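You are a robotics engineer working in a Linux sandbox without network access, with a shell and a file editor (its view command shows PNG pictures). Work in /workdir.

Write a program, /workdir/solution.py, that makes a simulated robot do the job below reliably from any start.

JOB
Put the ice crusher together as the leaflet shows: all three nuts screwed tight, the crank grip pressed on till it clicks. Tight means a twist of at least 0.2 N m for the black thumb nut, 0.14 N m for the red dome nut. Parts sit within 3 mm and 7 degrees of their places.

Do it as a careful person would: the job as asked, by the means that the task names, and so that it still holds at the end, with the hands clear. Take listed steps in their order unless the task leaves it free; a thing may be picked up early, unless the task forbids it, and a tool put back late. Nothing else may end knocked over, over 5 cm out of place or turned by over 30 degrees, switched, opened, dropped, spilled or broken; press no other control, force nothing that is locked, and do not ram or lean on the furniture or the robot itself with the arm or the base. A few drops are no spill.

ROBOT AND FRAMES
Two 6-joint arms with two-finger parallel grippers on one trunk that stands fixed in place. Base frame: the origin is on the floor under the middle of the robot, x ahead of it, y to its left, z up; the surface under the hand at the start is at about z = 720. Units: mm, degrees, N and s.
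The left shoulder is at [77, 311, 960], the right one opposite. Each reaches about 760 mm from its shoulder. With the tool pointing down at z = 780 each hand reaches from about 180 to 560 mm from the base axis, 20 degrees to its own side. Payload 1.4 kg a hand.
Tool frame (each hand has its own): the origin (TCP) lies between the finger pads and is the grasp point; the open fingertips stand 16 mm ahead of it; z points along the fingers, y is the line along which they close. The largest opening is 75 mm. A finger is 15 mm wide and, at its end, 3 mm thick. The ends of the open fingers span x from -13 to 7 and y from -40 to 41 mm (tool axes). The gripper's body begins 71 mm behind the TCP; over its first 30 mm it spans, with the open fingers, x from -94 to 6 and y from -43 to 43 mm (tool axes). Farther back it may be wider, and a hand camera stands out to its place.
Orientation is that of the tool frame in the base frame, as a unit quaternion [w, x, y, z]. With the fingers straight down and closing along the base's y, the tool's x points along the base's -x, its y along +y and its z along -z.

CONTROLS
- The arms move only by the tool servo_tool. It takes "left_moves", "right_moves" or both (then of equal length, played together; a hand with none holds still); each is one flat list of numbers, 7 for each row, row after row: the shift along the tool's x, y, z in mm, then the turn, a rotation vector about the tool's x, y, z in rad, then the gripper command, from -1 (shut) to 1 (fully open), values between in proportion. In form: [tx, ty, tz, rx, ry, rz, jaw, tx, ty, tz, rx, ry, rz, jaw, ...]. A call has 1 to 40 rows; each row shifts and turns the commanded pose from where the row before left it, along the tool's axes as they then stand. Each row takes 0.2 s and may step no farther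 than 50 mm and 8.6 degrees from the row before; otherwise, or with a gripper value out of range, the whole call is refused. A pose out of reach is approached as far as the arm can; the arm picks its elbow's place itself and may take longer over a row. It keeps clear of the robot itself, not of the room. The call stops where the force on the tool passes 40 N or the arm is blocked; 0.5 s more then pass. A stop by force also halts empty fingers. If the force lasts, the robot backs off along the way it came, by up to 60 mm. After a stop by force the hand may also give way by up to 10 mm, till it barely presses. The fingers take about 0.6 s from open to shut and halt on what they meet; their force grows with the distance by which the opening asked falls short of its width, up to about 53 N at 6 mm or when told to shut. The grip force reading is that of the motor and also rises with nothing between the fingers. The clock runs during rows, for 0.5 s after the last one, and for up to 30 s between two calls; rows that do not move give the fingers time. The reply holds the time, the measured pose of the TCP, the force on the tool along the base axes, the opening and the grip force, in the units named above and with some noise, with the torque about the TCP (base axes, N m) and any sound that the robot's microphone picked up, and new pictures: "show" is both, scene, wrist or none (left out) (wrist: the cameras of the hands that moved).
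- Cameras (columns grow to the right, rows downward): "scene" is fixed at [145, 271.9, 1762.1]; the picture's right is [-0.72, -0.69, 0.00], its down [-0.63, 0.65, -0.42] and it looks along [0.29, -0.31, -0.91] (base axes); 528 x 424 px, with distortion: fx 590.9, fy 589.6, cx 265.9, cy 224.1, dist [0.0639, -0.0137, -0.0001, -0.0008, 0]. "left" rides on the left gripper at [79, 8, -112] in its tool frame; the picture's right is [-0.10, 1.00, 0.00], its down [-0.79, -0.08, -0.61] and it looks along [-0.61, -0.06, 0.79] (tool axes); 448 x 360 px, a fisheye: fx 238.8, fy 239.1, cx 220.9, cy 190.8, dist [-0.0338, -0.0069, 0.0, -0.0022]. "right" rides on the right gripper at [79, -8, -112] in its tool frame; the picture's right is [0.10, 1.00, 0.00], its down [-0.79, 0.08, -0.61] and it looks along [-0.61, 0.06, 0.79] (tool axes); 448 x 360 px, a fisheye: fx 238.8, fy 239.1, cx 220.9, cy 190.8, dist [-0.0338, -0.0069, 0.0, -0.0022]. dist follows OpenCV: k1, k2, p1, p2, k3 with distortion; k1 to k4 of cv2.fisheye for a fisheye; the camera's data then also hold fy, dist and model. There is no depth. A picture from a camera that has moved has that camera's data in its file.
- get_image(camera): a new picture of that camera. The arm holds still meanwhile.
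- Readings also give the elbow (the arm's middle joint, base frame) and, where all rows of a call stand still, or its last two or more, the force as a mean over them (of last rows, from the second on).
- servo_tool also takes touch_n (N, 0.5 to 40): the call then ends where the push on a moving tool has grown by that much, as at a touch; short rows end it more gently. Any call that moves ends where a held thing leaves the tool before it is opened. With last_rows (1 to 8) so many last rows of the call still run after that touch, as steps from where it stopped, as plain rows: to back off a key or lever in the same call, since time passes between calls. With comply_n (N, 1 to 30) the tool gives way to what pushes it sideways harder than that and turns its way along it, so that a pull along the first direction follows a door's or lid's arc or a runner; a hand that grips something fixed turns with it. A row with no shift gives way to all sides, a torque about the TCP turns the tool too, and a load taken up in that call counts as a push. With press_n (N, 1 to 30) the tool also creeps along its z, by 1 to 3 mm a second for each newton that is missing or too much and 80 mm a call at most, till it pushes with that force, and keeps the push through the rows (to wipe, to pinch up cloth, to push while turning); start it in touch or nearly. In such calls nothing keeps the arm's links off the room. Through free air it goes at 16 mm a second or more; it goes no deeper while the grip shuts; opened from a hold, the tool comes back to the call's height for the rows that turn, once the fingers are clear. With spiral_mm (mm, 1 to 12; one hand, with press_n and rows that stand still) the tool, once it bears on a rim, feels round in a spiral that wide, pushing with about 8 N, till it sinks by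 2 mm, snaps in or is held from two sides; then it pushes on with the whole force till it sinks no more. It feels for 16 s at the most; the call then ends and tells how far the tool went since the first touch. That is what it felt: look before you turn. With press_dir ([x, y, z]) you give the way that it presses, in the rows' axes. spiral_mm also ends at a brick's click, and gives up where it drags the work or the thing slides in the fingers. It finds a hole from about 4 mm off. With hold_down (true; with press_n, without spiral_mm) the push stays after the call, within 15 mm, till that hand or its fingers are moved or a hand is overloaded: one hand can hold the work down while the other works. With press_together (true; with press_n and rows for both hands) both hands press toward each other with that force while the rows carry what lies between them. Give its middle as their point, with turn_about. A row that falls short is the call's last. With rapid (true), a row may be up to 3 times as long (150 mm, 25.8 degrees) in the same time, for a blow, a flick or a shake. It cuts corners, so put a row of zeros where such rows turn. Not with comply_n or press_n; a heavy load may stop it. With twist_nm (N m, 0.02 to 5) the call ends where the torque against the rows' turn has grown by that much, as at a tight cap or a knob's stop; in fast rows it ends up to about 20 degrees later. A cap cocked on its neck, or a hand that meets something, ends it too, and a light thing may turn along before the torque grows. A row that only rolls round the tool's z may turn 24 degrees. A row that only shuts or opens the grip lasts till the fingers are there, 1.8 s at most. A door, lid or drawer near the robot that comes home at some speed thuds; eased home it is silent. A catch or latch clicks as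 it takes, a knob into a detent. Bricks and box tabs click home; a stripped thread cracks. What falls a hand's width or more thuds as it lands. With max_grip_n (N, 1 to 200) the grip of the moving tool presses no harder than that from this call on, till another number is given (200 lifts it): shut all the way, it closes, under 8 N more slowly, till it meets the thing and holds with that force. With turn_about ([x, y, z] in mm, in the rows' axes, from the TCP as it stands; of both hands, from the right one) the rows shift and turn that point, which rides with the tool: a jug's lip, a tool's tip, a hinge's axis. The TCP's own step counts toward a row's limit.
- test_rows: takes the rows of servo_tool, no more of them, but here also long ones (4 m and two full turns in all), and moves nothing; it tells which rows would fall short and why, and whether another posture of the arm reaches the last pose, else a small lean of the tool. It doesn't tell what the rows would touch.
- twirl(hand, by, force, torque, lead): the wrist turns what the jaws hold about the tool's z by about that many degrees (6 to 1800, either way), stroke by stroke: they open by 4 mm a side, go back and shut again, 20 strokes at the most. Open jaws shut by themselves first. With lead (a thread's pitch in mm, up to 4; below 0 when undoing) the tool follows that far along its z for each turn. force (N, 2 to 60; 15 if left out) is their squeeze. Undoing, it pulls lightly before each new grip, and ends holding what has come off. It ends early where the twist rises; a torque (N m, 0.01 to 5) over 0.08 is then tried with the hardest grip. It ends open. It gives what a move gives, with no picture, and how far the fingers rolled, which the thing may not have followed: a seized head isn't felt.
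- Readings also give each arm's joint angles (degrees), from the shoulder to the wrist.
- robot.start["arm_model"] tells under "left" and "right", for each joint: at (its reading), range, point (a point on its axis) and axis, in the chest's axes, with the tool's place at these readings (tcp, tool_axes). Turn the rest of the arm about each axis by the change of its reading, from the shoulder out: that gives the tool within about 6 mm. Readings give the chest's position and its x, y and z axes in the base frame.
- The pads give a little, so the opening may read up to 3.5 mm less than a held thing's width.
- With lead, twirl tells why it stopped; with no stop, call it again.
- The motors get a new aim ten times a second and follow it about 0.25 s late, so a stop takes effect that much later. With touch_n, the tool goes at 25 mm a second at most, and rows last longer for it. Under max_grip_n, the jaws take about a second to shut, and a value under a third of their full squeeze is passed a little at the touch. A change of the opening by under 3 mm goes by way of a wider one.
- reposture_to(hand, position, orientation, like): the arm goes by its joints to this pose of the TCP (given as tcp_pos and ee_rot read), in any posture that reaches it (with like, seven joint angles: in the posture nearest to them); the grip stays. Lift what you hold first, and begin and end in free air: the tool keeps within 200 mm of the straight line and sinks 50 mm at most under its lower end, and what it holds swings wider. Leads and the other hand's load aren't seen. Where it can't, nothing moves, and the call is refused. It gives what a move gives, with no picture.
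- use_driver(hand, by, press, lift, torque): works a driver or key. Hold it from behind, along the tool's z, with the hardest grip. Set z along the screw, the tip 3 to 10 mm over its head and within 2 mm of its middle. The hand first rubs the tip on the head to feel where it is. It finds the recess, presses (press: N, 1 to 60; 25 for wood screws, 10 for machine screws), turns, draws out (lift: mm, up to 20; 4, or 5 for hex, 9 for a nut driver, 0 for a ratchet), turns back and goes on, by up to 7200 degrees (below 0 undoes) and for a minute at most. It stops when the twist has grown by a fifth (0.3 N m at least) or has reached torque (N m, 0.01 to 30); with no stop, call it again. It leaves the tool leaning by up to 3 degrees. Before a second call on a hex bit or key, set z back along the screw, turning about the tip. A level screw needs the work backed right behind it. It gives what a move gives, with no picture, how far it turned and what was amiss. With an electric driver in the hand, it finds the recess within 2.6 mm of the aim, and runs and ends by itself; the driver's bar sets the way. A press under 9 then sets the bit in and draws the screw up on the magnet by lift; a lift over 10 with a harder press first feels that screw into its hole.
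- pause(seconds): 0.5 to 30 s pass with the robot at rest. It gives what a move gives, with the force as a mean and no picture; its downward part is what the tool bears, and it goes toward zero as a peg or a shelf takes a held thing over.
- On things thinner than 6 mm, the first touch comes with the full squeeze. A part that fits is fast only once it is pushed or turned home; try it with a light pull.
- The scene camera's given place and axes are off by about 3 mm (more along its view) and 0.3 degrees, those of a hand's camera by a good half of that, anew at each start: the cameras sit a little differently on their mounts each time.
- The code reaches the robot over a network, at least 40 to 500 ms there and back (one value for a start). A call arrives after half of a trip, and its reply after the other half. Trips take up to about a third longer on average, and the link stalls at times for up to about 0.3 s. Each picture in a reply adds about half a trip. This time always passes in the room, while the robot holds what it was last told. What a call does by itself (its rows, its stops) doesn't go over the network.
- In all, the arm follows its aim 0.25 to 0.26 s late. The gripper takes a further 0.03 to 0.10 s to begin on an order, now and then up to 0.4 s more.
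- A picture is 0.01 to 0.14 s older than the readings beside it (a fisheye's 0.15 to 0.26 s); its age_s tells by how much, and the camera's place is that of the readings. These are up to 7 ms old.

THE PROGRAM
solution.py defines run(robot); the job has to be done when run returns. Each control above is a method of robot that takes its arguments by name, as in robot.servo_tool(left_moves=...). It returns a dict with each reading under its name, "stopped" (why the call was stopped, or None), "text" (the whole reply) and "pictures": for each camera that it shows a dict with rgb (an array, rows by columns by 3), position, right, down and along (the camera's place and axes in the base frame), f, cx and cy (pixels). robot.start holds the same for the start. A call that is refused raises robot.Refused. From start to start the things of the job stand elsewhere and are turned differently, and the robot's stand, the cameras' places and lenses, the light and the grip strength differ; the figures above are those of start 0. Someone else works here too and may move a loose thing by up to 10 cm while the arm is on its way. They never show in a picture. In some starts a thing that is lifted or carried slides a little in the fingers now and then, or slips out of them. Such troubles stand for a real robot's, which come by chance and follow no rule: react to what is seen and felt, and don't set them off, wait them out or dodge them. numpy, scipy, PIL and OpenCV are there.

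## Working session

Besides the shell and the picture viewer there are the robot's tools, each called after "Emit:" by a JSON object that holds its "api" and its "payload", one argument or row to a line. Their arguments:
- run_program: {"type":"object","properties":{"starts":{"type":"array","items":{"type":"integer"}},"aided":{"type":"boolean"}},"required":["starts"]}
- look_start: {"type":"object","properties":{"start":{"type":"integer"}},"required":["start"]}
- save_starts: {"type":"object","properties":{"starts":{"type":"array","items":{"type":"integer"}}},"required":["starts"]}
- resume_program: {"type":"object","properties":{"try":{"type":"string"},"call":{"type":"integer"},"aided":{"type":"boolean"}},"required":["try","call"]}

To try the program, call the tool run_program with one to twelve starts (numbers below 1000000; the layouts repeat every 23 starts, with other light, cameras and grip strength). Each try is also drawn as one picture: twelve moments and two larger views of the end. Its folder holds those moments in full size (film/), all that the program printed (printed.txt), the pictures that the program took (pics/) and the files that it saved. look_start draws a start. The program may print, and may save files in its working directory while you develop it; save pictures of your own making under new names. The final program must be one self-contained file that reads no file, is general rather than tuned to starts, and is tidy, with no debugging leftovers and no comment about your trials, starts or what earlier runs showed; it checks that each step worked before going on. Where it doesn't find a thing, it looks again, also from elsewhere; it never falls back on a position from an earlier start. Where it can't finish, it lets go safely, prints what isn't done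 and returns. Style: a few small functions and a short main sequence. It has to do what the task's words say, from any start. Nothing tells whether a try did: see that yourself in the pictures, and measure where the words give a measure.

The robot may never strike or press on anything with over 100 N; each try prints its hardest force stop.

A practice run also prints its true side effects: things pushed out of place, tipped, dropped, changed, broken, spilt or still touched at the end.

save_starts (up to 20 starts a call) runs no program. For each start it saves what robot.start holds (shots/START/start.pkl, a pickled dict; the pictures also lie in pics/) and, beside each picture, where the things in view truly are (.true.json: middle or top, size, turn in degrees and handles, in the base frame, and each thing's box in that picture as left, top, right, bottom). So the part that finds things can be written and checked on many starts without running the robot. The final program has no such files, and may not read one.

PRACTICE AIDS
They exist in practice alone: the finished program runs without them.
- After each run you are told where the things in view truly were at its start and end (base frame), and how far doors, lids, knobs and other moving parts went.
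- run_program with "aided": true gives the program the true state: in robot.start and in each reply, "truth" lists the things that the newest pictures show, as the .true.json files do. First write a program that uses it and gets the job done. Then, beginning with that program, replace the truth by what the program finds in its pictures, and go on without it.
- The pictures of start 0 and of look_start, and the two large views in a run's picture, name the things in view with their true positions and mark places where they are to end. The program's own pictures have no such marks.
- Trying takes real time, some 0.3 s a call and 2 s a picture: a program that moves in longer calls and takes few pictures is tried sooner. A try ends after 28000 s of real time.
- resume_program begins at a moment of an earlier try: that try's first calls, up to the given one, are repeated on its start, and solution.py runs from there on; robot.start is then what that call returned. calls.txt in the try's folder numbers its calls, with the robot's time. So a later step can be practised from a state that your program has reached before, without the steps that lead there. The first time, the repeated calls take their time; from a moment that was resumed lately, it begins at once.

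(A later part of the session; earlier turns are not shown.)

```bash
cd /workdir; cat src/00_* src/20_* src/40_*
```

```text
"""Puts the ice crusher together in the leaflet's order.

The motors' readings are some degrees off, so every pose that matters is measured: models of the parts are
fitted to the edges in the pictures, together with the cameras' own poses.  Units: mm, degrees, N.
"""
import collections
import contextlib
import copy
import itertools

import cv2
import numpy as np
from scipy import ndimage
from scipy.spatial import ConvexHull, cKDTree
from scipy.spatial.transform import Rotation

DEG = np.pi / 180
UP = np.array([0., 0., 1.])


class Setback(Exception):
    """A step did not work out."""


# ---------------------------------------------------------------- poses (4 x 4 matrices)

def pose(position=(0, 0, 0), turn=np.eye(3)):
    T = np.eye(4)
    T[:3, :3], T[:3, 3] = turn, position
    return T


def shift(x=0., y=0., z=0.):
    return pose((x, y, z))


def spin(axis, degrees):
    """A turn about axis 0, 1 or 2."""
    T, (i, j) = np.eye(4), ((1, 2), (2, 0), (0, 1))[axis]
    T[i, i] = T[j, j] = np.cos(degrees * DEG)
    T[j, i] = np.sin(degrees * DEG)
    T[i, j] = -T[j, i]
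    return T


def inv(T):
    return pose(-T[:3, :3].T @ T[:3, 3], T[:3, :3].T)


def moved(T, points):
    return points @ T[:3, :3].T + T[:3, 3]


def from_twist(v):
    """The pose of a shift (mm) and a rotation vector (degrees)."""
    return pose(v[:3], cv2.Rodrigues(np.asarray(v[3:], float) * DEG)[0])


def to_twist(T):
    return np.r_[T[:3, 3], Rotation.from_matrix(T[:3, :3]).as_rotvec() / DEG]


def adjoint(T):
    """Takes a small twist from the frame T to the frame in which T is given."""
    return np.block([[T[:3, :3], np.cross(T[:3, 3], T[:3, :3].T).T * DEG], [np.zeros((3, 3)), T[:3, :3]]])


def unit(v):
    return v / (np.linalg.norm(v, axis=-1, keepdims=True) + 1e-12)


def tilt_of(T):
    return np.arccos(np.clip(T[2, 2], -1, 1)) / DEG


def heading(v):
    return np.arctan2(v[1], v[0]) / DEG


def wrap(degrees, period=360):
    return (degrees + period / 2) % period - period / 2


def firmness(*sigmas):
    """The information matrix of six standard deviations."""
    return np.diag(1 / np.array(sigmas, float) ** 2)


# ---------------------------------------------------------------- the parts, each with its foot at the origin

TABLE, BOARD = 720, 729                 # heights
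STUD, PIN = 78.2, 62.4                  # from the shaft to a stud and to the crank's pin
SIDES = (-1, 1)


def hole(radius, top, at=(0, 0)):
    return tube('hole', 0, radius, top - 1, top + .05, at)


def bore(radius, top=1):
    """A hole that shows from below too."""
    return tube('hole', 0, radius, -.05, top + .05)


def wings(look, low, high):
    return [solid for s in SIDES for solid in (box(look, (32 * s, 91.3 * s), (-12, 12), (low, high)),
                                               hole(3.3, high, (s * STUD, 0)))]


def post(x):
    return [tube('steel', 0, 9, 13, 111.7, (x, 0)), tube('steel', 0, 2.8, 111.7, 133, (x, 0)),
            tube('thread', 0, 2.8, 133, 146.5, (x, 0))]


SHAPES = {
    'board': [box('mat', (-298, 298), (-147.5, 147.5), (0, 9))],
    'stand': [box('red', (-99.3, 99.3), (-59.3, 59.3), (0, 14.5)), tube('black', 27, 29.5, 14.5, 21.6),
              *post(-STUD), *post(STUD)],
    'cup': [Lathe('steel', [(0, 0), (25, 0), (28.9, 68.3), (25.7, 68.3), (22, 3), (0, 3)]), hole(22, 3)],
    'housing': [tube('red', 29.8, 34.1, 0, 33.8), tube('red', 0, 10, 0, 6), box('red', (-31, 31), (-4, 4), (0, 5.5)),
                tube('steel', 0, 4, 6, 116), tube('thread', 0, 3, 116, 125.5), *wings('red', 22, 33.8)],
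    'bush': [tube('brass', 0, 10, 0, 11.7), bore(4, 11.7)],
    'ring': [tube('steel', 23.3, 29.4, 0, 39)],
    'rotor': [Lathe('dull', [(0, 0), (16, 0), (16, 20), (9.5, 27), (9.6, 86), (0, 86)]), tube('steel', 0, 9.6, 86, 87.5),
              tube('steel', 0, 7.3, 87.5, 97.7), bore(4.1, 97.7)],
    'hopper': [Lathe('white', [(30.3, 0), (34, 0), (34, 11.2), (42.7, 35.4), (42.7, 49.5), (39, 49.5), (39, 35.4),
                               (30.3, 11.2), (30.3, 0)]), *wings('white', 0, 11.2)],
    'lid': [Lathe('blue', [(0, 0), (38, 0), (38, 4.7), (44, 4.7), (44, 8.6), (16.8, 8.6), (16.8, 23.7), (0, 23.7)]),
            hole(10.3, 23.7)],
    'crank': [tube('steel', 0, 12.4, 0, 9.8), prism('hole', 6, 13.2, (8.8, 9.85), phase=30),
              box('steel', (10, 70.8), (-6.5, 6.5), (0, 9)), tube('steel', 0, 2.6, 9, 21, (PIN, 0))],
    'nut': [tube('black', 0, 7.4, 0, 4), tube('black', 0, 12.5, 4, 14.6), bore(3.1, 14.6)],
    'dome': [Lathe('red', [(0, 0), (12.2, 0), (12.2, 14.8), (8.1, 18.3), (0, 20)]), bore(3.1)],
    'grip': [Lathe('black', [(0, 0), (7.4, 0), (7.4, 11), (11.1, 19.3), (11.1, 31), (6, 33.3), (0, 33.8)])],
}

# weight; the pinch's width, its distance from the axis and heights for the fingertips; the part beneath and the seat's
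# height on it; and heights over that seat at which the part first touches, clears all and is let go.
Kind = collections.namedtuple('Kind', 'weight width aside tips base seat entry clear release')
KINDS = {
    'stand': Kind(0, 18, 0, (45, 70), None, 0, 0, 0, 0),
    'cup': Kind(1.3, 57, 0, (48,), 'stand', 16, 5.6, 8, 0),
    'housing': Kind(2.9, 8, 0, (62, 78), 'stand', 90, 34.5, 35, 0),
    'bush': Kind(.3, 20, 0, (1.5,), 'housing', 6, 120, 120, 52),
    'ring': Kind(2.7, 59, 0, (26,), 'housing', 3.5, 30.5, 122, 12),
    'rotor': Kind(2.6, 19, 0, (42, 58), 'housing', 18, 108, 108, 0),
    'hopper': Kind(.8, 4, 41, (38,), 'stand', 124, 22.5, 92, 0),
    'nut': Kind(.2, 25, 0, (2.5,), 'stand', 135.5, 11.3, 12, 6),
    'lid': Kind(.5, 33.5, 0, (11,), 'rotor', 60, 22.8, 48, 0),
    'crank': Kind(.6, 22.5, 0, (1,), 'rotor', 88, 9.7, 20, 0),
    'dome': Kind(.2, 24.4, 0, (2.5,), 'housing', 116.5, 9.3, 10, 6.3),
    'grip': Kind(.1, 22, 0, (16,), 'crank', 10.5, 11.3, 12, 0),
}

WINGED = ('board', 'stand', 'housing', 'hopper', 'crank')           # the others are round

# The leaflet's order, with each seat's place along the part beneath.
STEPS = (('cup', 0), ('housing', 0), ('bush', 0), ('ring', 0), ('rotor', 0), ('hopper', 0), ('nut', -STUD), ('nut', STUD),
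         ('lid', 0), ('crank', 0), ('dome', 0), ('grip', PIN))


def finger(s):
    """The three convex pieces of a finger whose pad lies at y = 0."""
    tip = [(6.8, 0, 13.7), (6.8, 2.3, 13.7), (.4, 0, 15.8), (.4, 2.3, 15.8), (-8, 0, 12)]
    waist = [(-28.7, .4, -14), (-28.7, 2.4, -14), (6.8, 0, -12.8), (6.8, 7.2, -12.8)]
    knee = [(-44, 1.8, -31), (-44, 6, -31), (-44, 1.8, -70), (-44, 24.3, -70), (-44, 20, -51.6)]
    front = [(8.7, 21, -51.6), (8.7, 24.3, -70), (8.7, 2, -70)]
    heel = [(-94, 2, -57), (-94, 2, -70), (-94, 20, -70), (-94, 20, -60)]
    return [Hull('hand', np.array(c) * [1, s, 1]) for c in (tip + waist, waist + knee + front, knee + heel)]


def hand_body(s):
    """Palm, motors and camera of the left (1) or right (-1) hand."""
    camera = [(x, 8 * s + y, z) for y in (-12, 12) for x, z in ((70, -119), (88, -105), (102, -123), (84, -138))]
    return [box('hand', (-96, 8), (-46, 46), (-86, -63)), prism('hand', 8, 64, (-170, -86), (-44, 0)),
            box('hand', (-14, 85), (8 * s - 5, 8 * s + 5), (-138, -124)), Hull('hand', camera)]


# ---------------------------------------------------------------- the arms

LOWEST, HIGHEST = np.array([-130, -80, 28, -82, -80, -110.]), np.array([130, 112, 168, 83, 80, 110.])
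JERK = np.array([.25, .3, .45, .3, .3, .3])          # the least that a stuck joint moves when it breaks loose
STIFF = np.array([1.4, 1.4, 1.4, .175, .175, .175])  # N m for each degree by which a joint trails its command
FOREARM, ELBOW_BEND = np.hypot(60, 245), np.arctan2(60, 245)


def forward(q):
    """The tool's pose in the shoulder's frame."""
    return (spin(2, q[0]) @ shift(20) @ spin(1, q[1]) @ shift(z=264) @ spin(1, q[2]) @ shift(-60, 0, 245)
            @ spin(1, q[3]) @ shift(z=74) @ spin(0, -q[4]) @ spin(2, q[5]) @ shift(44, 0, 166.35))


def backward(T):
    """The joint angles for a pose in the shoulder's frame; the elbow is straight if it is too far."""
    wrist = moved(T, np.array([-44, 0, -166.35]))
    M = spin(2, -heading(wrist)) @ T
    lean = np.arctan2(M[0, 2], M[2, 2]) % (2 * np.pi)
    r, z = np.hypot(*wrist[:2]) - 20 - 74 * np.sin(lean), wrist[2] - 74 * np.cos(lean)
    bend = np.arccos(np.clip((r * r + z * z - 264 ** 2 - FOREARM ** 2) / (2 * 264 * FOREARM), -1, 1))
    upper = np.arctan2(r, z) - np.arctan2(FOREARM * np.sin(bend), 264 + FOREARM * np.cos(bend))
    return np.array([heading(wrist) * DEG, upper, bend + ELBOW_BEND, lean - upper - bend - ELBOW_BEND,
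                     np.arcsin(np.clip(M[1, 2], -1, 1)), np.arctan2(M[1, 0], M[1, 1])]) / DEG


def leeway(q):
    """How far the joints are from their limits."""
    return min((q - LOWEST).min(), (HIGHEST - q).min())


def levers(q):
    """How the tool's position changes with each joint (mm a degree)."""
    return (np.array([forward(q + d)[:3, 3] for d in .1 * np.eye(6)]) - forward(q)[:3, 3]).T / .1


def strain(q):
    """How far each joint's command must lead for the hand to lift with 1 N."""
    return levers(q)[2] / (1000 * DEG) / STIFF


def aimed(yaw, pitch):
    """A tool that points down, with its fingers swung ahead by the pitch, toward the heading yaw."""
    return spin(2, yaw) @ spin(1, 180 - pitch)


class Kinematics:
    """Links an arm's readings to its true pose, and learns their errors from the pictures (a Kalman filter).

    The errors: offsets of the joints, of the shoulder and of the tool, and a rest that fades as the arm moves on.
    """
    REST = np.array([1.5, 1.5, 1.5, .3, .3, .3])

    def __init__(self, sign):
        self.shoulder, self.error = shift(60, 300 * sign, 960), np.zeros(24)
        self.last = np.array([0, 35, 90, 45, 0, 0.])
        self.spread = np.diag(np.r_[1, 1, 1, 3, 2.5, 1.5, [12] * 3, [.7] * 3, [1.5] * 3, [.5] * 3, self.REST] ** 2)
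        self.learn(self.last, self.shoulder @ forward(self.last), firmness(7, 7, 7, 99, 99, 99))

    def pose_at(self, q, error=None):
        e = self.error if error is None else error
        return self.shoulder @ from_twist(e[6:12]) @ forward(q + e[:6]) @ from_twist(e[12:18] + e[18:])

    def joints_for(self, T):
        return backward(self.ends[0] @ T @ self.ends[1]) - self.error[:6]

    def slopes(self, q):
        back = inv(self.pose_at(q))
        return np.array([to_twist(back @ self.pose_at(q, self.error + d)) for d in .01 * np.eye(24)]).T / .01

    def expect(self, q):
        """The true pose to expect at these joints, and how firmly."""
        keep = np.r_[np.ones(18), np.full(6, np.exp(-np.linalg.norm(q - self.last) / 30 - .1))]
        self.error, self.last = self.error * keep, q
        self.spread = self.spread * np.outer(keep, keep) + np.diag((1 - keep ** 2) * np.tile(self.REST, 4) ** 2)
        J = self.slopes(q)
        return self.pose_at(q), np.linalg.inv(J @ self.spread @ J.T)

    def learn(self, q, T, gained):
        """Takes in the best guess of the true pose at these joints, and the information that a picture added."""
        J = self.slopes(q)
        cross = self.spread @ J.T
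        for _ in range(2):
            self.error = self.error + cross @ np.linalg.solve(J @ cross, to_twist(inv(self.pose_at(q)) @ T))
        self.spread = self.spread - cross @ np.linalg.solve(np.eye(6) + gained @ J @ cross, gained) @ cross.T
        self.ends = inv(self.shoulder @ from_twist(self.error[6:12])), inv(from_twist(self.error[12:18] + self.error[18:]))


class Arm:
    """One arm with its gripper and camera; its moves make up for the joints' friction."""

    def __init__(self, robot, side):
        self.robot, self.side, self.sign = robot, side, 1 if side == 'left' else -1
        self.model, self.jaw, self.load, self.pinch, self.clicked = Kinematics(self.sign), 1, None, None, False
        self.hand, self.hulls = Body('hand'), hand_body(self.sign)
        self.palm = Body('palm', [box('hand', (-94, 8), (-70, 70), (-100, -63))], parent=self.hand, gap=30)
        self.fingers = [Body('finger', finger(s), parent=self.hand, gap=30) for s in SIDES]
        self.friction, self.sag = np.array([.3, 1.15, .78, .75, .63, .45]), np.zeros(6)
        self.read(robot.start)
        mount = inv(self.model.shoulder @ forward(self.q)) @ camera_pose(robot.start['pictures'][side])
        self.camera = Body('camera', local=mount, parent=self.hand, info=firmness(2.5, 2.5, 2.5, .01, .01, .01))
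        self.command = self.q

    def read(self, reply):
        """Takes in a reply's readings; the tool's position makes the rounded joint angles finer."""
        j, mirror = reply[self.side + '_joint angles'], -self.sign
        q = np.array([mirror * j[0], j[1], j[3], j[4], mirror * (90 - j[5]), mirror * j[6]])
        J, gap = levers(q), reply[self.side + '_tcp_pos'] - (self.model.shoulder @ forward(q))[:3, 3]
        self.q = q + J.T @ np.linalg.solve(J @ J.T + 8 * np.eye(3), gap)
        self.reply, self.width, self.twist = reply, reply[self.side + '_width'], reply[self.side + '_moment'][2]
        self.clicked |= any(sound in reply['text'].partition('heard')[2] for sound in ('snap', 'click'))
        self.hand.put(self.model.pose_at(self.q))
        for s, body in zip(SIDES, self.fingers):
            body.local = shift(y=s * self.width / 2)

    def rows(self, commands):
        """The rows that take the commanded pose through these joint angles."""
        rows, here = [], forward(self.command)
        for there in map(forward, commands):
            step = to_twist(inv(here) @ there)
            count = int(max(np.linalg.norm(step[:3]) / 49, np.linalg.norm(step[3:]) / 8.5)) + 1
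            for k in range(count):
                back = from_twist(step * -k / count)[:3, :3]
                rows.append([*back @ step[:3] / count, *step[3:] * DEG / count, self.jaw])
            here = there
        return np.array(rows)

    def send(self, commands, **options):
        """Plays joint commands; tells whether they ran to their end."""
        rows = self.rows(commands)
        for k in range(0, len(rows), 40):
            self.read(self.robot.servo_tool(**{self.side + '_moves': rows[k:k + 40].ravel().tolist()}, **options))
            if self.reply['stopped'] or 'out of reach' in self.reply['text']:
                self.command = self.q
                if self.load and 'left the tool' in self.reply['text']:
                    raise Setback(f'the {self.load.name} has slipped out')
                return False
        self.command = commands[-1]
        return True

    def neutral(self, q):
        """The command that holds the joints at q with friction to spare on both sides."""
        return q + self.sag + (KINDS[self.load.name].weight * strain(q) if self.load else 0)

    def follow(self, path, rest=2, free=True, **options):
        """Moves through joint angles, one row each, with the command ahead of each joint by its friction."""
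        commands, way, at, start = [], np.zeros(6), self.q, self.q
        for q in path:
            moves = abs(q - at) > .08
            way, at = np.where(moves, np.sign(q - at), way), np.where(moves, q, at)
            commands.append(self.neutral(at) + way * self.friction)
        done = self.send(commands + commands[-1:] * rest, **options)
        if done and free:
            short = np.clip(at - self.q, -.8, .8) * (way != 0)
            short = np.where(abs(self.q - start) > .15, short, way * np.maximum(abs(short) - JERK, 0))
            self.sag = np.clip(.95 * self.sag + .25 * short, -.7, .7)
            self.friction = np.clip(self.friction + .2 * way * short, .15, 1.8)
        return done

    def line(self, T, pace):
        """Joint angles along the straight way to a pose, so many mm a row."""
        here = self.hand.T
        step = to_twist(inv(here) @ T)
        count = int(max(np.linalg.norm(step[:3]) / pace, np.linalg.norm(step[3:]) / 7)) + 1
        return [self.model.joints_for(here @ from_twist(step * k / count)) for k in range(1, count + 1)]

    def go(self, T, pace=12, within=np.inf, **options):
        """Moves straight to a pose, and corrects till the tool is within so many mm of it."""
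        done = self.follow(self.line(T, pace), **options)
        for _ in range(3):
            if done and np.linalg.norm((inv(T) @ self.hand.T)[:3, 3]) > within:
                goal = self.model.joints_for(T)
                done = self.follow([np.where(abs(goal - self.q) > .6 * JERK, goal, self.q)])
        return done

    def slopes(self, points):
        """How points of the hand move with each joint (mm a degree)."""
        own, here = moved(inv(self.hand.T), points), self.model.pose_at(self.q)
        return np.stack([moved(self.model.pose_at(self.q + d) - here, own) for d in .1 * np.eye(6)], -1) / .1

    def nudge(self, points, by):
        """Shifts points of the hand sideways by the wrist alone, which spares them the jerks of the big joints."""
        joints, step = [3, 4, 5][:len(points) + 1], np.zeros(6)
        J = self.slopes(points)[:, :2].reshape(-1, 6)
        step[joints] = np.linalg.lstsq(J[:, joints], by[:, :2].ravel(), rcond=None)[0].clip(-3, 3)
        step *= abs(step) > .11
        run_up = -.5 * np.sign(step) * (abs(step) < JERK)
        self.follow(self.q + np.vstack([run_up] * 3 * int(run_up.any()) + [np.linspace(run_up, step, 5)[1:]]))

    def shoulder_step(self, up):
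        return np.array([0, up / levers(self.q)[2, 1], 0, 0, 0, 0])

    def hoist(self, up):
        """Lifts the hand by the shoulder alone."""
        self.follow(self.q + np.linspace(0, 1, 4)[1:, None] * self.shoulder_step(up), free=False)

    def pushing(self, push):
        """The command with which the hand pushes straight down on what it touches."""
        return self.neutral(self.q) - push * strain(self.q) + [0, self.friction[1] * (push > 0), 0, 0, 0, 0]

    def lean(self, drop, push):
        """Sinks by the shoulder alone by so many mm and then pushes down; friction holds the other joints."""
        start, slack = self.neutral(self.q), .7 * self.friction + [0, np.inf, 0, 0, 0, 0]
        goal = start + self.shoulder_step(-drop) + np.clip(self.pushing(push) - start, -slack, slack)
        self.send([*np.linspace(start, goal, 4)[1:], *[goal] * 4])

    def bear(self, push):
        goal = self.pushing(push)
        self.send([*np.linspace(self.command, goal, 5)[1:], goal, goal])

    def rub(self, start, end, sways):
        """Creeps from one command to another while the three joints of the wrist sway by these angles."""
        waves = np.sin(np.outer(np.arange(1, 13), [0, 0, 0, 2, 3, 2]) * np.pi / 12)
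        self.send(np.linspace(start, end, 12) + waves * [0, 0, 0, *sways])

    def haul(self, poses):
        """Drags something heavy through poses that lie 2 mm apart; the command gains whatever the arm lags."""
        for _ in range(16):
            k = np.argmin([np.linalg.norm((T - self.hand.T)[:3, 3]) for T in poses])
            if k >= len(poses) - 2 or np.linalg.norm(self.reply[self.side + '_contact_force']) > 24:
                break
            goal = self.command + self.model.joints_for(poses[min(k + 7, len(poses) - 1)]) - self.q
            self.send([*np.linspace(self.command, goal, 4)[1:], goal])
        self.send(np.linspace(self.command, self.neutral(self.q), 6)[1:])

    def anchor(self):
        """Gives the command afresh, since a stop or many rows leave it a little unknown."""
        command = self.neutral(self.q)
        T = self.model.shoulder @ forward(command)
        turn = np.roll(Rotation.from_matrix(T[:3, :3]).as_quat(), 1)
        with contextlib.suppress(self.robot.Refused):
            self.read(self.robot.reposture_to(hand=self.side, position=T[:3, 3].tolist(), orientation=turn.tolist()))
            self.command = command

    def set_jaw(self, width):
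        """The fingers go to this opening during the next move."""
        self.jaw = float(np.clip(width / 37.5 - 1, -1, 1))

    def open_to(self, width, force=200):
        self.set_jaw(width)
        self.send([self.command], max_grip_n=force)
```

```bash
cd /workdir; cat src/50_* src/60_*
```

```text
# ---------------------------------------------------------------- what stands on the table

FLAT, LEANING = firmness(2, 2, .05, .05, .05, 2), firmness(2, 2, 2, 4, 4, 3)
SEATED, SWIVELS = firmness(.6, .6, .3, .3, .3, 2), firmness(.3, .3, .3, .3, .3, 6)


def hand_hulls(arm, width):
    """The hand's convex pieces, each with its offset."""
    hulls = [(hull, np.zeros(3)) for hull in arm.hulls]
    return hulls + [(hull, np.array([0, s * width / 2, 0])) for s, f in zip(SIDES, arm.fingers) for hull in f.solids]


def along(stops, pace):
    """Joint angles along a broken line, at most so many degrees apart."""
    return np.vstack([np.linspace(a, b, int(abs((b - a) * [1.2, 1.2, 1.2, 1, 1, .8]).max() / pace) + 2)[1:]
                      for a, b in zip(stops, stops[1:])])


def track(view, part):
    """Measures a held part. Little of it shows, so the grip counts for much, unless the part has slid between the pads."""
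    belief, firm, finds = part.belief, part.info, []
    slides = shift(*-4 * part.parent.T[2, :3]) @ belief, adjoint(belief).T @ firmness(4, .6, 4, .7, 7, 1) @ adjoint(belief)
    for start, info in ((belief, firm), slides):
        part.put(start, part.parent, info)
        sweep([view], part, [part])
        gained = fit([view], [part], [part], (4, 2) if info is firm else (6, 4, 2))
        step = np.linalg.solve(gained + 10 * info, (gained + info) @ to_twist(inv(start) @ part.local))
        finds.append((support([view], part), start @ from_twist(step)))
    (stayed, near), (slid, far) = finds
    has_slid = slid > 1.6 * stayed + .03
    part.put(far if has_slid else belief, part.parent, firm)
    part.local = far if has_slid else near


class Room:
    """The obstacles, as points, and how far a hand stays from them."""

    def __init__(self, bench, without=None):
        bodies = [b for b in bench.known + bench.furniture if without not in b.chain() and not bench.holder(b)]
        self.ground, self.points = bench.ground, np.vstack([moved(b.T, b.skin) for b in bodies])
        self.few = thinned(self.points, 9)
        self.tree = cKDTree(self.few)

    def limb_gap(self, T, q):
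        """The least distance between anything and the wrist or forearm behind a hand at T."""
        wrist = T @ shift(-44, 0, -166.35) @ spin(2, -q[5])
        bent = wrist @ spin(0, q[4])
        forearm = bent @ shift(z=-74) @ spin(1, -q[3])
        steps = np.arange(0, -220, -30)[:, None]
        cores = np.vstack([moved(wrist, steps[:3] * [1, 0, 0]), moved(bent, steps[1:3] * UP), moved(forearm, steps * UP)])
        return self.tree.query(cores)[0].min() - 42

    def gap(self, hulls, T, limit, rough=False):
        """The least distance, up to a limit, between anything and these pieces of a hand at T."""
        corners = moved(T, np.vstack([hull.corners + offset for hull, offset in hulls]))
        points = self.few if rough else self.points
        points = points[points[:, 2] > corners[:, 2].min() - limit]
        points = moved(inv(T), points[((points > corners.min(0) - limit) & (points < corners.max(0) + limit)).all(1)])
        return min(limit, (corners[:, 2] - self.ground(corners, 4)).min() + 3,
                   *(hull.distance(points - offset).min(initial=limit) for hull, offset in hulls))


class Bench:
    """The robot and all that it knows of the table."""

    def __init__(self, robot):
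        self.robot, self.arms = robot, [Arm(robot, side) for side in ('left', 'right')]
        self.board, self.random = Body('board', SHAPES['board'], gap=50), np.random.default_rng(0)
        self.parts = [Body(name, SHAPES[name]) for name in ['stand'] + [name for name, _ in STEPS]]
        leaflet = Hull('paper', [(x, y, z) for x in (-215, 305) for y, z in ((235, 0), (370, 270), (420, 270), (420, 0))])
        self.kept_free, self.mishaps, self.handled = [], [], None
        self.chest = Body('chest', [box('hand', (0, 162), (-440, 440), (800, 856))], gap=12)
        self.furniture = [self.chest, Body('leaflet', [leaflet], parent=self.board, gap=12)]

    @property
    def known(self):
        """The parts whose whereabouts are known; a lost one has no prior."""
        return [part for part in self.parts if self.holder(part) or part.chain()[-1].info is not None]

    def part(self, name):
        return next(part for part in self.parts if part.name == name)

    def holder(self, body):
        return next((arm for arm in self.arms if arm.hand in body.chain()), None)

    def ground(self, points, margin=0):
        x, y, _ = abs(moved(inv(self.board.T), points)).T
        return np.where((x < 299 + margin) & (y < 149 + margin), BOARD, TABLE)

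    def lay(self, part, T, eye=None):
        """Notes that a part lies loose at about this pose; it is slid along the line of sight till it has support."""
        for _ in range(2):
            skin = moved(T, part.skin)
            ray = UP if eye is None else unit(eye - skin.mean(0))
            T = shift(*ray * (self.ground(skin) - skin[:, 2]).max() / ray[2]) @ T
        on_edge = np.ptp(self.ground(skin, 3) + self.ground(skin, -3)) > 0 and part.name != 'stand'
        if tilt_of(T) < 35 and not on_edge:
            part.put(shift(*T[:2, 3], self.ground(skin).max()) @ spin(2, heading(T[:2, 0])), None, FLAT)
        else:
            part.put(T, None, LEANING)

    def shoot(self, arm):
        picture = self.robot.get_image(camera=arm.side)['pictures'][arm.side]
        expected, firm = arm.model.expect(arm.q)
        arm.hand.put(expected, None, firm)
        return View(picture, arm.camera, [self.board, *self.known, *arm.fingers, arm.palm])

    def look(self, arm, *subjects):
        """Takes a picture; measures the hand's pose from the things around it, and the subjects' poses too."""
        view, things = self.shoot(arm), [self.board] + [b for b in self.known if not self.holder(b)]
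        subjects = [b for b in subjects if b in things]
        marks = [b for b in things if not set(b.chain()) & set(subjects)]
        sweep([view], arm.hand, marks)
        fit([view], [arm.hand], marks, (6, 3))
        for body in subjects:
            if body.info is not SEATED:
                sweep([view], body, [b for b in things if body in b.chain()])
        gained = fit([view], [arm.hand, *subjects], things, (4, 2))
        arm.model.learn(arm.q, arm.hand.local, gained[:6, :6] / 4)
        if arm.load:
            track(view, arm.load)
        return view

    def route(self, arm, goal):
        """Joint angles along a way to the goal that keeps clear of everything."""
        room, hulls = Room(self), hand_hulls(arm, max(arm.width, 37.5 * (arm.jaw + 1)))
        if arm.load:
            hulls.append((Hull('hand', moved(arm.load.local, arm.load.skin[::5])), np.zeros(3)))

        def gap(q):
            T = arm.model.pose_at(q)
            return min(room.gap(hulls, T, 25, True), room.limb_gap(T, q))

        def free(q):
            return gap(q) >= min(margin, *(least - 2 + 1.5 * abs(q - end).max() for end, least in ends))

        ends = [(q, gap(q)) for q in (arm.q, goal)]
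        for attempt in range(900):
            size, margin = min(attempt / 40, 1) ** .5 + attempt / 900, np.interp(attempt, (100, 700), (25, 9))
            lift = self.random.uniform([-12, -40, -20, -25, -15, -30], [12, -5, 30, 25, 15, 30], (2, 6)) * size
            vias = np.array([arm.q, goal]) + lift * self.random.uniform(.3, 1.2, (2, 1))
            stops = [arm.q, *(vias.clip(LOWEST + 4, HIGHEST - 4) if attempt else []), goal]
            if all(map(free, self.random.permutation(along(stops, 2)))):
                return along(stops, 6)
        raise Setback(f'no free way for the {arm.side} hand')

    def travel(self, arm, T):
        goal = arm.model.joints_for(T)
        done = arm.follow(self.route(arm, goal), rest=3)
        trouble = arm.reply['stopped']
        arm.anchor()
        if trouble or not done and abs(arm.q - goal).max() > 3:
            raise Setback(trouble or f'the {arm.side} arm fell short')

    def park(self, arm):
        T = shift(250, 470 * arm.sign, 1000) @ aimed(35 * arm.sign, 0)
        if np.linalg.norm(arm.hand.T[:3, 3] - T[:3, 3]) > 40:
            self.travel(arm, T)

    def visit(self, arm, T):
        """Takes a hand to a pose, with the other one out of its way."""
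        self.park(self.arms[arm is self.arms[0]])
        self.travel(arm, T)


# ---------------------------------------------------------------- choosing a hand and a pinch

HOVER = 45
PITCHES, ODD_PITCHES = (0, 15, 30, 42, 52), (-45, -36, -28, 58)
FINGERTIP = np.array([(7, 0, 14.5), (0, 0, 16), (-9, 0, 12), (-28, 0, -14)])
POST = np.array([STUD, 0, 0])
TURNS, HUB_FLATS = range(0, 360, 15), (-30, 30, 150, 210)


def raised(T, by):
    return shift(z=by) @ T


def turned(T, degrees):
    return pose(T[:3, 3], (spin(2, degrees) @ T)[:3, :3])


def withdrawn(T, by):
    """A hand's pose farther up, with the same things between its fingers; near the chest it also moves ahead."""
    way = np.array([.5 * (T[0, 3] < 215), 0, 1])
    return shift(*by * (way - T[:3, 1] * (T[:3, 1] @ way))) @ T


def span(part, pinch):
    """How wide a part is between the pads: across its axis, or from foot to top."""
    return np.ptp(part.skin[:, 2]) if abs(pinch[2, 1]) > .7 else KINDS[part.name].width


def pinch_at(tip, pitch, aside=0):
    """The hand's pose in a part's frame with the fingertips at this height."""
    drop = -moved(aimed(0, pitch), FINGERTIP)[:, 2].min()
    return shift(-1.5 - pitch / (20 if pitch > 0 else 6.5), aside, tip + drop) @ aimed(0, pitch)


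def pinches(name, pitches):
    """The hand's possible poses in a part's frame, each with its pitch."""
    kind, places = KINDS[name], [spin(2, turn) for turn in (HUB_FLATS if name == 'crank' else TURNS)]
    if name == 'stand':
        places = [shift(STUD) @ place for place in places if place[0, 0] < .6]
    for tip, pitch, s in itertools.product(kind.tips, pitches, SIDES if kind.aside else (1,)):
        if name != 'stand' or pitch >= 30 + 10 * (tip < 70):
            yield from ((place @ pinch_at(tip, pitch, s * kind.aside), pitch) for place in places)


class Chooser:
    """Rates poses of a hand by how well they are reached and how clear of things they are."""

    def __init__(self, bench, part=None):
        self.room, self.known, self.mishaps, self.rotor = Room(bench, part), {}, bench.mishaps, bench.part('rotor')
        self.chest = bench.chest.skin[bench.chest.skin[:, 0] > 120]

    def cost(self, arm, T, width, heights, fine=0):
        """Fine moves want a well bent elbow."""
        key = arm.side, width, heights, fine, *T[:3].round(1).ravel()
            self.known[key] = self.rate(arm, T, width, heights, fine)

    def rate(self, arm, T, width, heights, fine):
        joints = np.array([arm.model.joints_for(withdrawn(T, h)) for h in (heights[0], heights[-1])])
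        free = min(map(leeway, joints))
        if free < 0:
            return np.inf
        hulls = hand_hulls(arm, min(width, 75))
        gap = min(self.room.limb_gap(arm.model.pose_at(q), q) for q in joints) - 3
        for at in (withdrawn(T, h) for h in heights if gap >= 2.5):
            gap = min(gap, self.room.gap(hulls, at, 12), self.chest_gap(hulls, at))
        if gap < 2.5:
            return np.inf
        straight = max(75 - joints[:, 2].mean(), 0) ** 2 / 300
        unlucky = sum(abs(joints[0] - q).max() < 20 for side, q in self.mishaps if side == arm.side)
        return 12 / (free + 3) + 12 / gap + abs(joints[0, 4:]).sum() / 60 + fine * straight + 1.5 * unlucky

    def chest_gap(self, hulls, T):
        """The robot keeps its hand, and the camera a little less so, away from its chest."""
        points = moved(inv(T), self.chest[np.linalg.norm(self.chest - T[:3, 3], axis=1) < 200])
        return min(hull.distance(points - offset).min(initial=99) - (3 if k == 3 else 16)
                   for k, (hull, offset) in enumerate(hulls))

    def opening(self, arm, part, pinch):
        """The cost of pinching a part, and the opening to come down with: a narrower one if there is little room."""
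        for spare, risk in ((26, 0), (13, 2)):
            width = span(part, pinch) + spare
            cost = self.cost(arm, part.T @ pinch, width, (0, 20, HOVER), .3) + risk
            if cost < np.inf:
                shut = self.room.gap(hand_hulls(arm, span(part, pinch)), part.T @ pinch, 3)
                return cost if shut > 1.5 else np.inf, width
        return cost, width

    def taking(self, arm, part, pinch):
        return self.opening(arm, part, pinch)[0]

    def fitting(self, arm, part, goal, pinch):
        """The cost of fitting a part that is held so, if its seat is at the goal."""
        kind, width, T = KINDS[part.name], span(part, pinch), goal @ pinch
        heights = kind.release, (kind.release + kind.entry) / 2, kind.entry + 10, kind.clear + 25
        return self.cost(arm, T, width + 10, heights) + self.cost(arm, T, width, (kind.entry,), 3) / 3

    def meshing(self, arm, crank, goal, pinch, trial):
        """The cost of the handier of the two turns from the goal that fit the rotor's hexagon, and that turn."""
        turn = (heading(self.rotor.T[:2, 0]) + trial - heading(goal[:2, 0])) % 60
        return min((min(self.fitting(arm, crank, goal @ spin(2, a), pinch), 999) + abs(a) / 40, a) for a in (turn, turn - 60))

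    def swinging(self, arm, crank, goal, pinch):
        """The crank goes on only where the hexagon lets it, and is then swung to the goal."""
        costs = [self.meshing(arm, crank, goal, pinch, trial)[0] for trial in (-12, 12)]
        return (sum(costs) + self.fitting(arm, crank, goal, pinch)) / 3 if max(costs) < 999 else np.inf


def choose(bench, part, goals):
    """The best (arm, pinch, goal) by which one pinch takes the part to one of the goals; None if there is none."""
    chooser, best = Chooser(bench, part), (np.inf, None)
    rate = chooser.swinging if part.name == 'crank' else chooser.fitting
    for arm, (pinch, pitch) in itertools.product(bench.arms, pinches(part.name, PITCHES) if tilt_of(part.T) < 45 else ()):
        cost = abs(pitch - 15) / 25 + chooser.taking(arm, part, pinch)
        for goal in goals if cost < best[0] else ():
            total = cost + rate(arm, part, goal, pinch)
            if total < best[0]:
                best = total, (arm, pinch, goal)
    return best[1]


def grasps(bench, part):
    """Every (cost, arm, pinch) that takes a loose part, whichever way up it lies; less firm ones are the last resort."""
    chooser, tilt, pitches = Chooser(bench, part), tilt_of(part.T), PITCHES + ODD_PITCHES
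    if tilt < 45:
        frames = glide(part.T, settled(part, part.T), 14)[:1 + (tilt > 15)]
        firm = [inv(part.T) @ frame @ pinch for frame in frames for pinch, _ in pinches(part.name, pitches)]
    else:
        waist = moved(part.T, (KINDS[part.name].tips[0] + 6) * UP)
        floor = bench.ground(waist[None])[0]
        yaws = TURNS if tilt > 135 else heading(part.T[:2, 2]) + np.arange(0, 360, 90 if part.radius < 25 else 180)
        firm = [inv(part.T) @ shift(*waist[:2], floor) @ spin(2, yaw) @ pinch_at(max(waist[2] - floor - 7, 2.5), pitch)
                for yaw in yaws for pitch in pitches]
        firm = [raised(pinch, max(2 - moved(pinch, FINGERTIP)[:, 2].min(), 0) * (pinch[2, 2] < -.3)) for pinch in firm]

    def rated(options, risk):
        costs = [(chooser.taking(arm, part, pinch) + risk, arm, pinch) for pinch in options for arm in bench.arms]
        return [option for option in costs if option[0] < np.inf]

    options = rated(firm, 0)
    if min((cost for cost, _, _ in options), default=9) > 5:
        hands = [part.T @ pinch for pinch in firm]
        eased = [raised(T, 4.5) for T in hands] + [shift(*s * 4.5 * np.cross(UP, T[:3, 1])) @ T for T in hands for s in SIDES]
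        eased += [turned(T, a) for T in hands for a in (-15, 15) if 45 < tilt < 135]
        options += rated([inv(part.T) @ T for T in eased], 1.5)
    return sorted(options, key=lambda option: option[0])


class Rests:
    """The free places on the board for a part, the nearest to the stand and the robot first."""

    def __init__(self, bench, part):
        self.part, self.board, self.chooser = part, bench.board.T, Chooser(bench, part)
        self.taken = cKDTree(np.vstack([self.chooser.room.few, *bench.kept_free])[:, :2])
        grid = moved(self.board, np.array(list(itertools.product(range(-260, 261, 26), range(-121, 122, 22), [9]))))
        room = self.taken.query(grid[:, :2])[0] - np.ptp(part.skin[:, 1]) / 2
        liking = np.linalg.norm(grid - bench.part('stand').T[:3, 3] * [.7, .7, 1], axis=1) - 4 * np.minimum(room, 50)
        self.spots = [grid[k] for k in np.argsort(liking) if room[k] > 14]

    def ways(self, arm, pinch, spot, tilt):
        """Each (cost, hand's pose) for setting the part down at a spot, with its axis tilted about so far."""
        part = self.part
        for pitch in (-30, -15, *PITCHES):
            held = aimed(0, pitch) @ inv(pinch)
            skin, askew = moved(held, part.skin), abs(tilt_of(held) - tilt)
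            foot = np.r_[moved(held, part.middle)[:2], skin[:, 2].min()]
            for turn in TURNS if askew < 22 else ():
                place = shift(*spot) @ spin(2, turn) @ shift(*-foot)
                points, T = moved(place, skin[::9]), place @ aimed(0, pitch)
                cost = askew / 4 + self.chooser.cost(arm, T, span(part, pinch) + 14, (0, HOVER), .3)
                if (cost < np.inf and (abs(moved(inv(self.board), points)[:, :2]) < [296, 146]).all()
                        and self.taken.query(points[:, :2])[0].min() > 12):
                    yield cost, T


def choose_detour(bench, part, goals):
    """The (arm, pinch, hand's pose) for laying a part down so that it is easier to take to its seat, or None."""
    rests, options, tilt = Rests(bench, part), {}, 90 * round(tilt_of(part.T) / 90)
    for cost, arm, pinch in grasps(bench, part):
        options.setdefault((arm, round(pinch[2, 2], 1), round(pinch[2, 0], 1)), (cost, arm, pinch))
    for aim, spot in itertools.product(sorted({max(tilt - 90, 0), tilt}), rests.spots[:12] + rests.spots[12::6]):
        plans = [(cost + more, arm, pinch, T) for cost, arm, pinch in options.values()
                 for more, T in rests.ways(arm, pinch, spot, aim)]
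        alike, tried = 30 if aim == 90 or part.name in WINGED else 360, set()
        for _, arm, pinch, T in sorted(plans, key=lambda plan: plan[0]):
            facing_way = heading((T @ inv(pinch))[:2, 2 if aim == 90 else 0]) % 360 // alike
            if facing_way not in tried and promising(bench, part, T @ inv(pinch), goals):
                return arm, pinch, T
            tried.add(facing_way)


def settled(part, T):
    """The pose into which a part tips when it is let go at T: on its foot, on its side or on its head."""
    tilt, middle = tilt_of(T), moved(T, part.middle)
    by = (90 * round(tilt / 90) - tilt) * unit(np.cross(UP, T[:3, 2]))
    return from_twist(np.r_[middle, by]) @ shift(*-middle) @ T


def promising(bench, part, T, goals):
    """Whether, from T, one more pinch would take the part to its seat, or onto its foot if it lies on its side."""
    before = part.local, part.parent, part.info
    bench.lay(part, settled(part, T))
    if tilt_of(T) > 45:
        good = any(cost < 6 and pinch[2, 2] < -.6 for cost, _, pinch in grasps(bench, part))
    else:
        good = not goals or choose(bench, part, goals) is not None
    part.put(*before)
    return good


def choose_rake(bench, part):
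    """The (arm, hand's pose from the part's far top edge, stroke) that draw a part in from beyond reach, or None."""
    chooser, options, top = Chooser(bench, part), [], summit(part)
    for arm, roll, pitch, turn in itertools.product(bench.arms, (-90, 90), (46, 50, 54, 58), (-12, 0, 12)):
        out = (part.T - arm.model.shoulder)[:3, 3] * [1, 1, 0]
        T = aimed(heading(out) + turn, pitch) @ spin(2, roll) @ shift(z=-15)
        T, stroke = shift(*(part.radius + 4) * unit(out) - 3.5 * UP) @ T, -48 * unit(out)
        cost = sum(chooser.cost(arm, shift(*top + k * stroke) @ T, 0, (0, 30)) for k in (0, .5, 1)) + abs(turn) / 6
        if np.linalg.norm(out) > 670 and cost < np.inf:
            options.append((cost, (arm, T, stroke)))
    return min(options, key=lambda option: option[0])[1] if options else None


def summit(part):
    return np.r_[moved(part.T, part.middle)[:2], moved(part.T, part.skin)[:, 2].max()]


def hindrance(bench, part):
    """The loose part that keeps the hands from another one, or None."""
    loose = [other for other in bench.known[1:] if other.parent is None and other is not part]
    for other in sorted(loose, key=lambda other: np.linalg.norm((other.T - part.T)[:2, 3]) - other.radius)[:3]:
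        info, other.info = other.info, None
        freed = grasps(bench, part)
        other.info = info
        if freed:
            return other


def barred(bench):
    """The loose parts that the growing assembly would keep the hands from."""
    future, parts, furniture = {'stand': bench.part('stand')}, [], bench.furniture
    for part, (name, x) in zip(bench.parts[1:], STEPS):
        if part in bench.known and part.parent is None and not any(cost < 7 for cost, _, _ in grasps(bench, part)):
            parts.append(part)
        future[name] = Body(name, SHAPES[name], shift(x, 0, KINDS[name].seat), future[KINDS[name].base])
        bench.furniture = bench.furniture + [future[name]]
    bench.furniture = furniture
    return parts


def facing(T, other):
    """The stand is alike at both ends: T, or T turned end for end, whichever is more like the other pose."""
    return T @ spin(2, 180 * (T[:3, 0] @ other[:3, 0] < 0))


def trailed(T, post):
    """The stand's pose once a post has been pulled to this point; it swings about the other one."""
    return shift(*post[:2], BOARD) @ spin(2, heading(post - moved(T, -POST))) @ shift(*-POST)


def choose_pull(bench, stand, berth):
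    """The (arm, pinch, stand's pose) that pull the post which lags most some way toward its place."""
    ends = [(T, moved(facing(berth, T) - T, POST)) for T in (stand.T, stand.T @ spin(2, 180))]
    for T, way in sorted(ends, key=lambda end: -np.linalg.norm(end[1])):
        stand.put(T, None, FLAT)
        plan = choose(bench, stand, [trailed(T, moved(T, POST) + unit(way) * np.clip(np.linalg.norm(way), 10, 55))])
        if plan:
            return plan
    raise Setback('no hand can pull the stand nearer')


def handy(bench, T, reach):
    """Whether a stand at T is well within reach, with the board under both posts."""
    points = moved(T, np.outer((0, -1, 1), POST))
    radii = np.hypot(points[:, 0] - 60, abs(points[:, 1]) - 300)
    return radii[0] < reach and radii.max() < reach + 25 and points[:, 0].min() > 300 and bench.ground(points, -5).min() == BOARD


def glide(start, end, pace):
    """Poses on the way from one pose to another, at most so many mm or degrees apart."""
    step = to_twist(inv(start) @ end)
    return [start @ from_twist(step * k) for k in np.linspace(0, 1, int(np.linalg.norm(step) / pace) + 2)]


def choose_berth(bench, stand):
    """The nearest place within reach to drag the stand to, and the parts that lie in the way."""
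    plate, options = stand.solids[0], []
    loose = [(part, moved(part.T, thinned(part.skin, 8))) for part in bench.known if not part.parent and part is not stand]
    for x, y, turn in itertools.product(range(-150, 151, 25), range(-60, 61, 15), (-20, 0, 20)):
        T = bench.board.T @ shift(x, y, BOARD - TABLE) @ spin(2, turn)
        T = facing(T, stand.T)
        if handy(bench, T, 520) and (bench.ground(moved(T, plate.corners)) == BOARD).all():
            way = [inv(at) for at in glide(stand.T, T, 20)]
            blocking = [part for part, skin in loose if min(plate.distance(moved(back, skin)).min() for back in way) < 18]
            cost = np.linalg.norm(to_twist(inv(stand.T) @ T)) + sum(15 + part.radius for part in blocking)
            options.append((cost, T, blocking))
    if not options:
        raise Setback('there is no place within reach for the stand')
    return min(options, key=lambda option: option[0])[1:]


def choose_view(bench, point, arms, skip=0, distances=(60, 110, 170, 240)):
    """A hand and a pose from which its camera sees a point well; skip passes over the best ones."""
    chooser, options = Chooser(bench), []
    for arm, pitch, turn, distance in itertools.product(arms, (0, 20, 40), (-45, 0, 45), distances):
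        yaw = heading(point - arm.model.shoulder[:3, 3]) + turn
        T = shift(*point) @ aimed(yaw, pitch) @ shift(-40 + distance / 4, 0, -distance)
        cost, eye = chooser.cost(arm, T, 75, (-12, 0)), (T @ arm.camera.local)[:3, 3]
        if cost < np.inf:
            aims = point + 12 * np.array([(1, 0, 0), (-1, 0, 0), (0, 1, 0), (0, -1, 0), (0, 0, 1)]) - eye
            hidden = cast(bench.known, eye, unit(aims))[0] < np.linalg.norm(aims, axis=1) - 35
            options.append((cost + distance * (1 + pitch / 70) / 60 + 2 * hidden.sum(), arm, T))
    if not options:
        raise Setback('no place to look from')
    return sorted(options, key=lambda option: option[0])[3 * skip % len(options)][1:]


def choose_strokes(bench, nut, axis):
    """The (arm, pinch, first and last angle) that turn a nut about its axis farthest in one stroke."""
    room, turns, best = Room(bench, nut), np.arange(-240, 241, 5), (-np.inf, None)
    for arm, pitch in itertools.product(bench.arms, (15, 30, 42, 52, 62)):
        pinch, hulls = pinch_at(3.5, pitch), hand_hulls(arm, KINDS[nut.name].width + 10)
        poses = [axis @ spin(2, turn) @ pinch for turn in turns]
        joints = np.array([[arm.model.joints_for(raised(T, h)) for h in (0, 30)] for T in poses])
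        runs, count = ndimage.label([min(map(leeway, q)) > 3 and q[0, 2] > 40 and room.gap(hulls, T, 6) > 3
                                     for T, q in zip(poses, joints)])
        for run in range(1, count + 1):
            arc = turns[runs == run]
            worth = min(np.ptp(arc), 200) - pitch
            if np.ptp(arc) >= 60 and worth > best[0]:
                best = worth, (arm, pinch, min(arc[-1] - 5, arc.mean() + 100), max(arc[0] + 5, arc.mean() - 100))
    return best[1]
```

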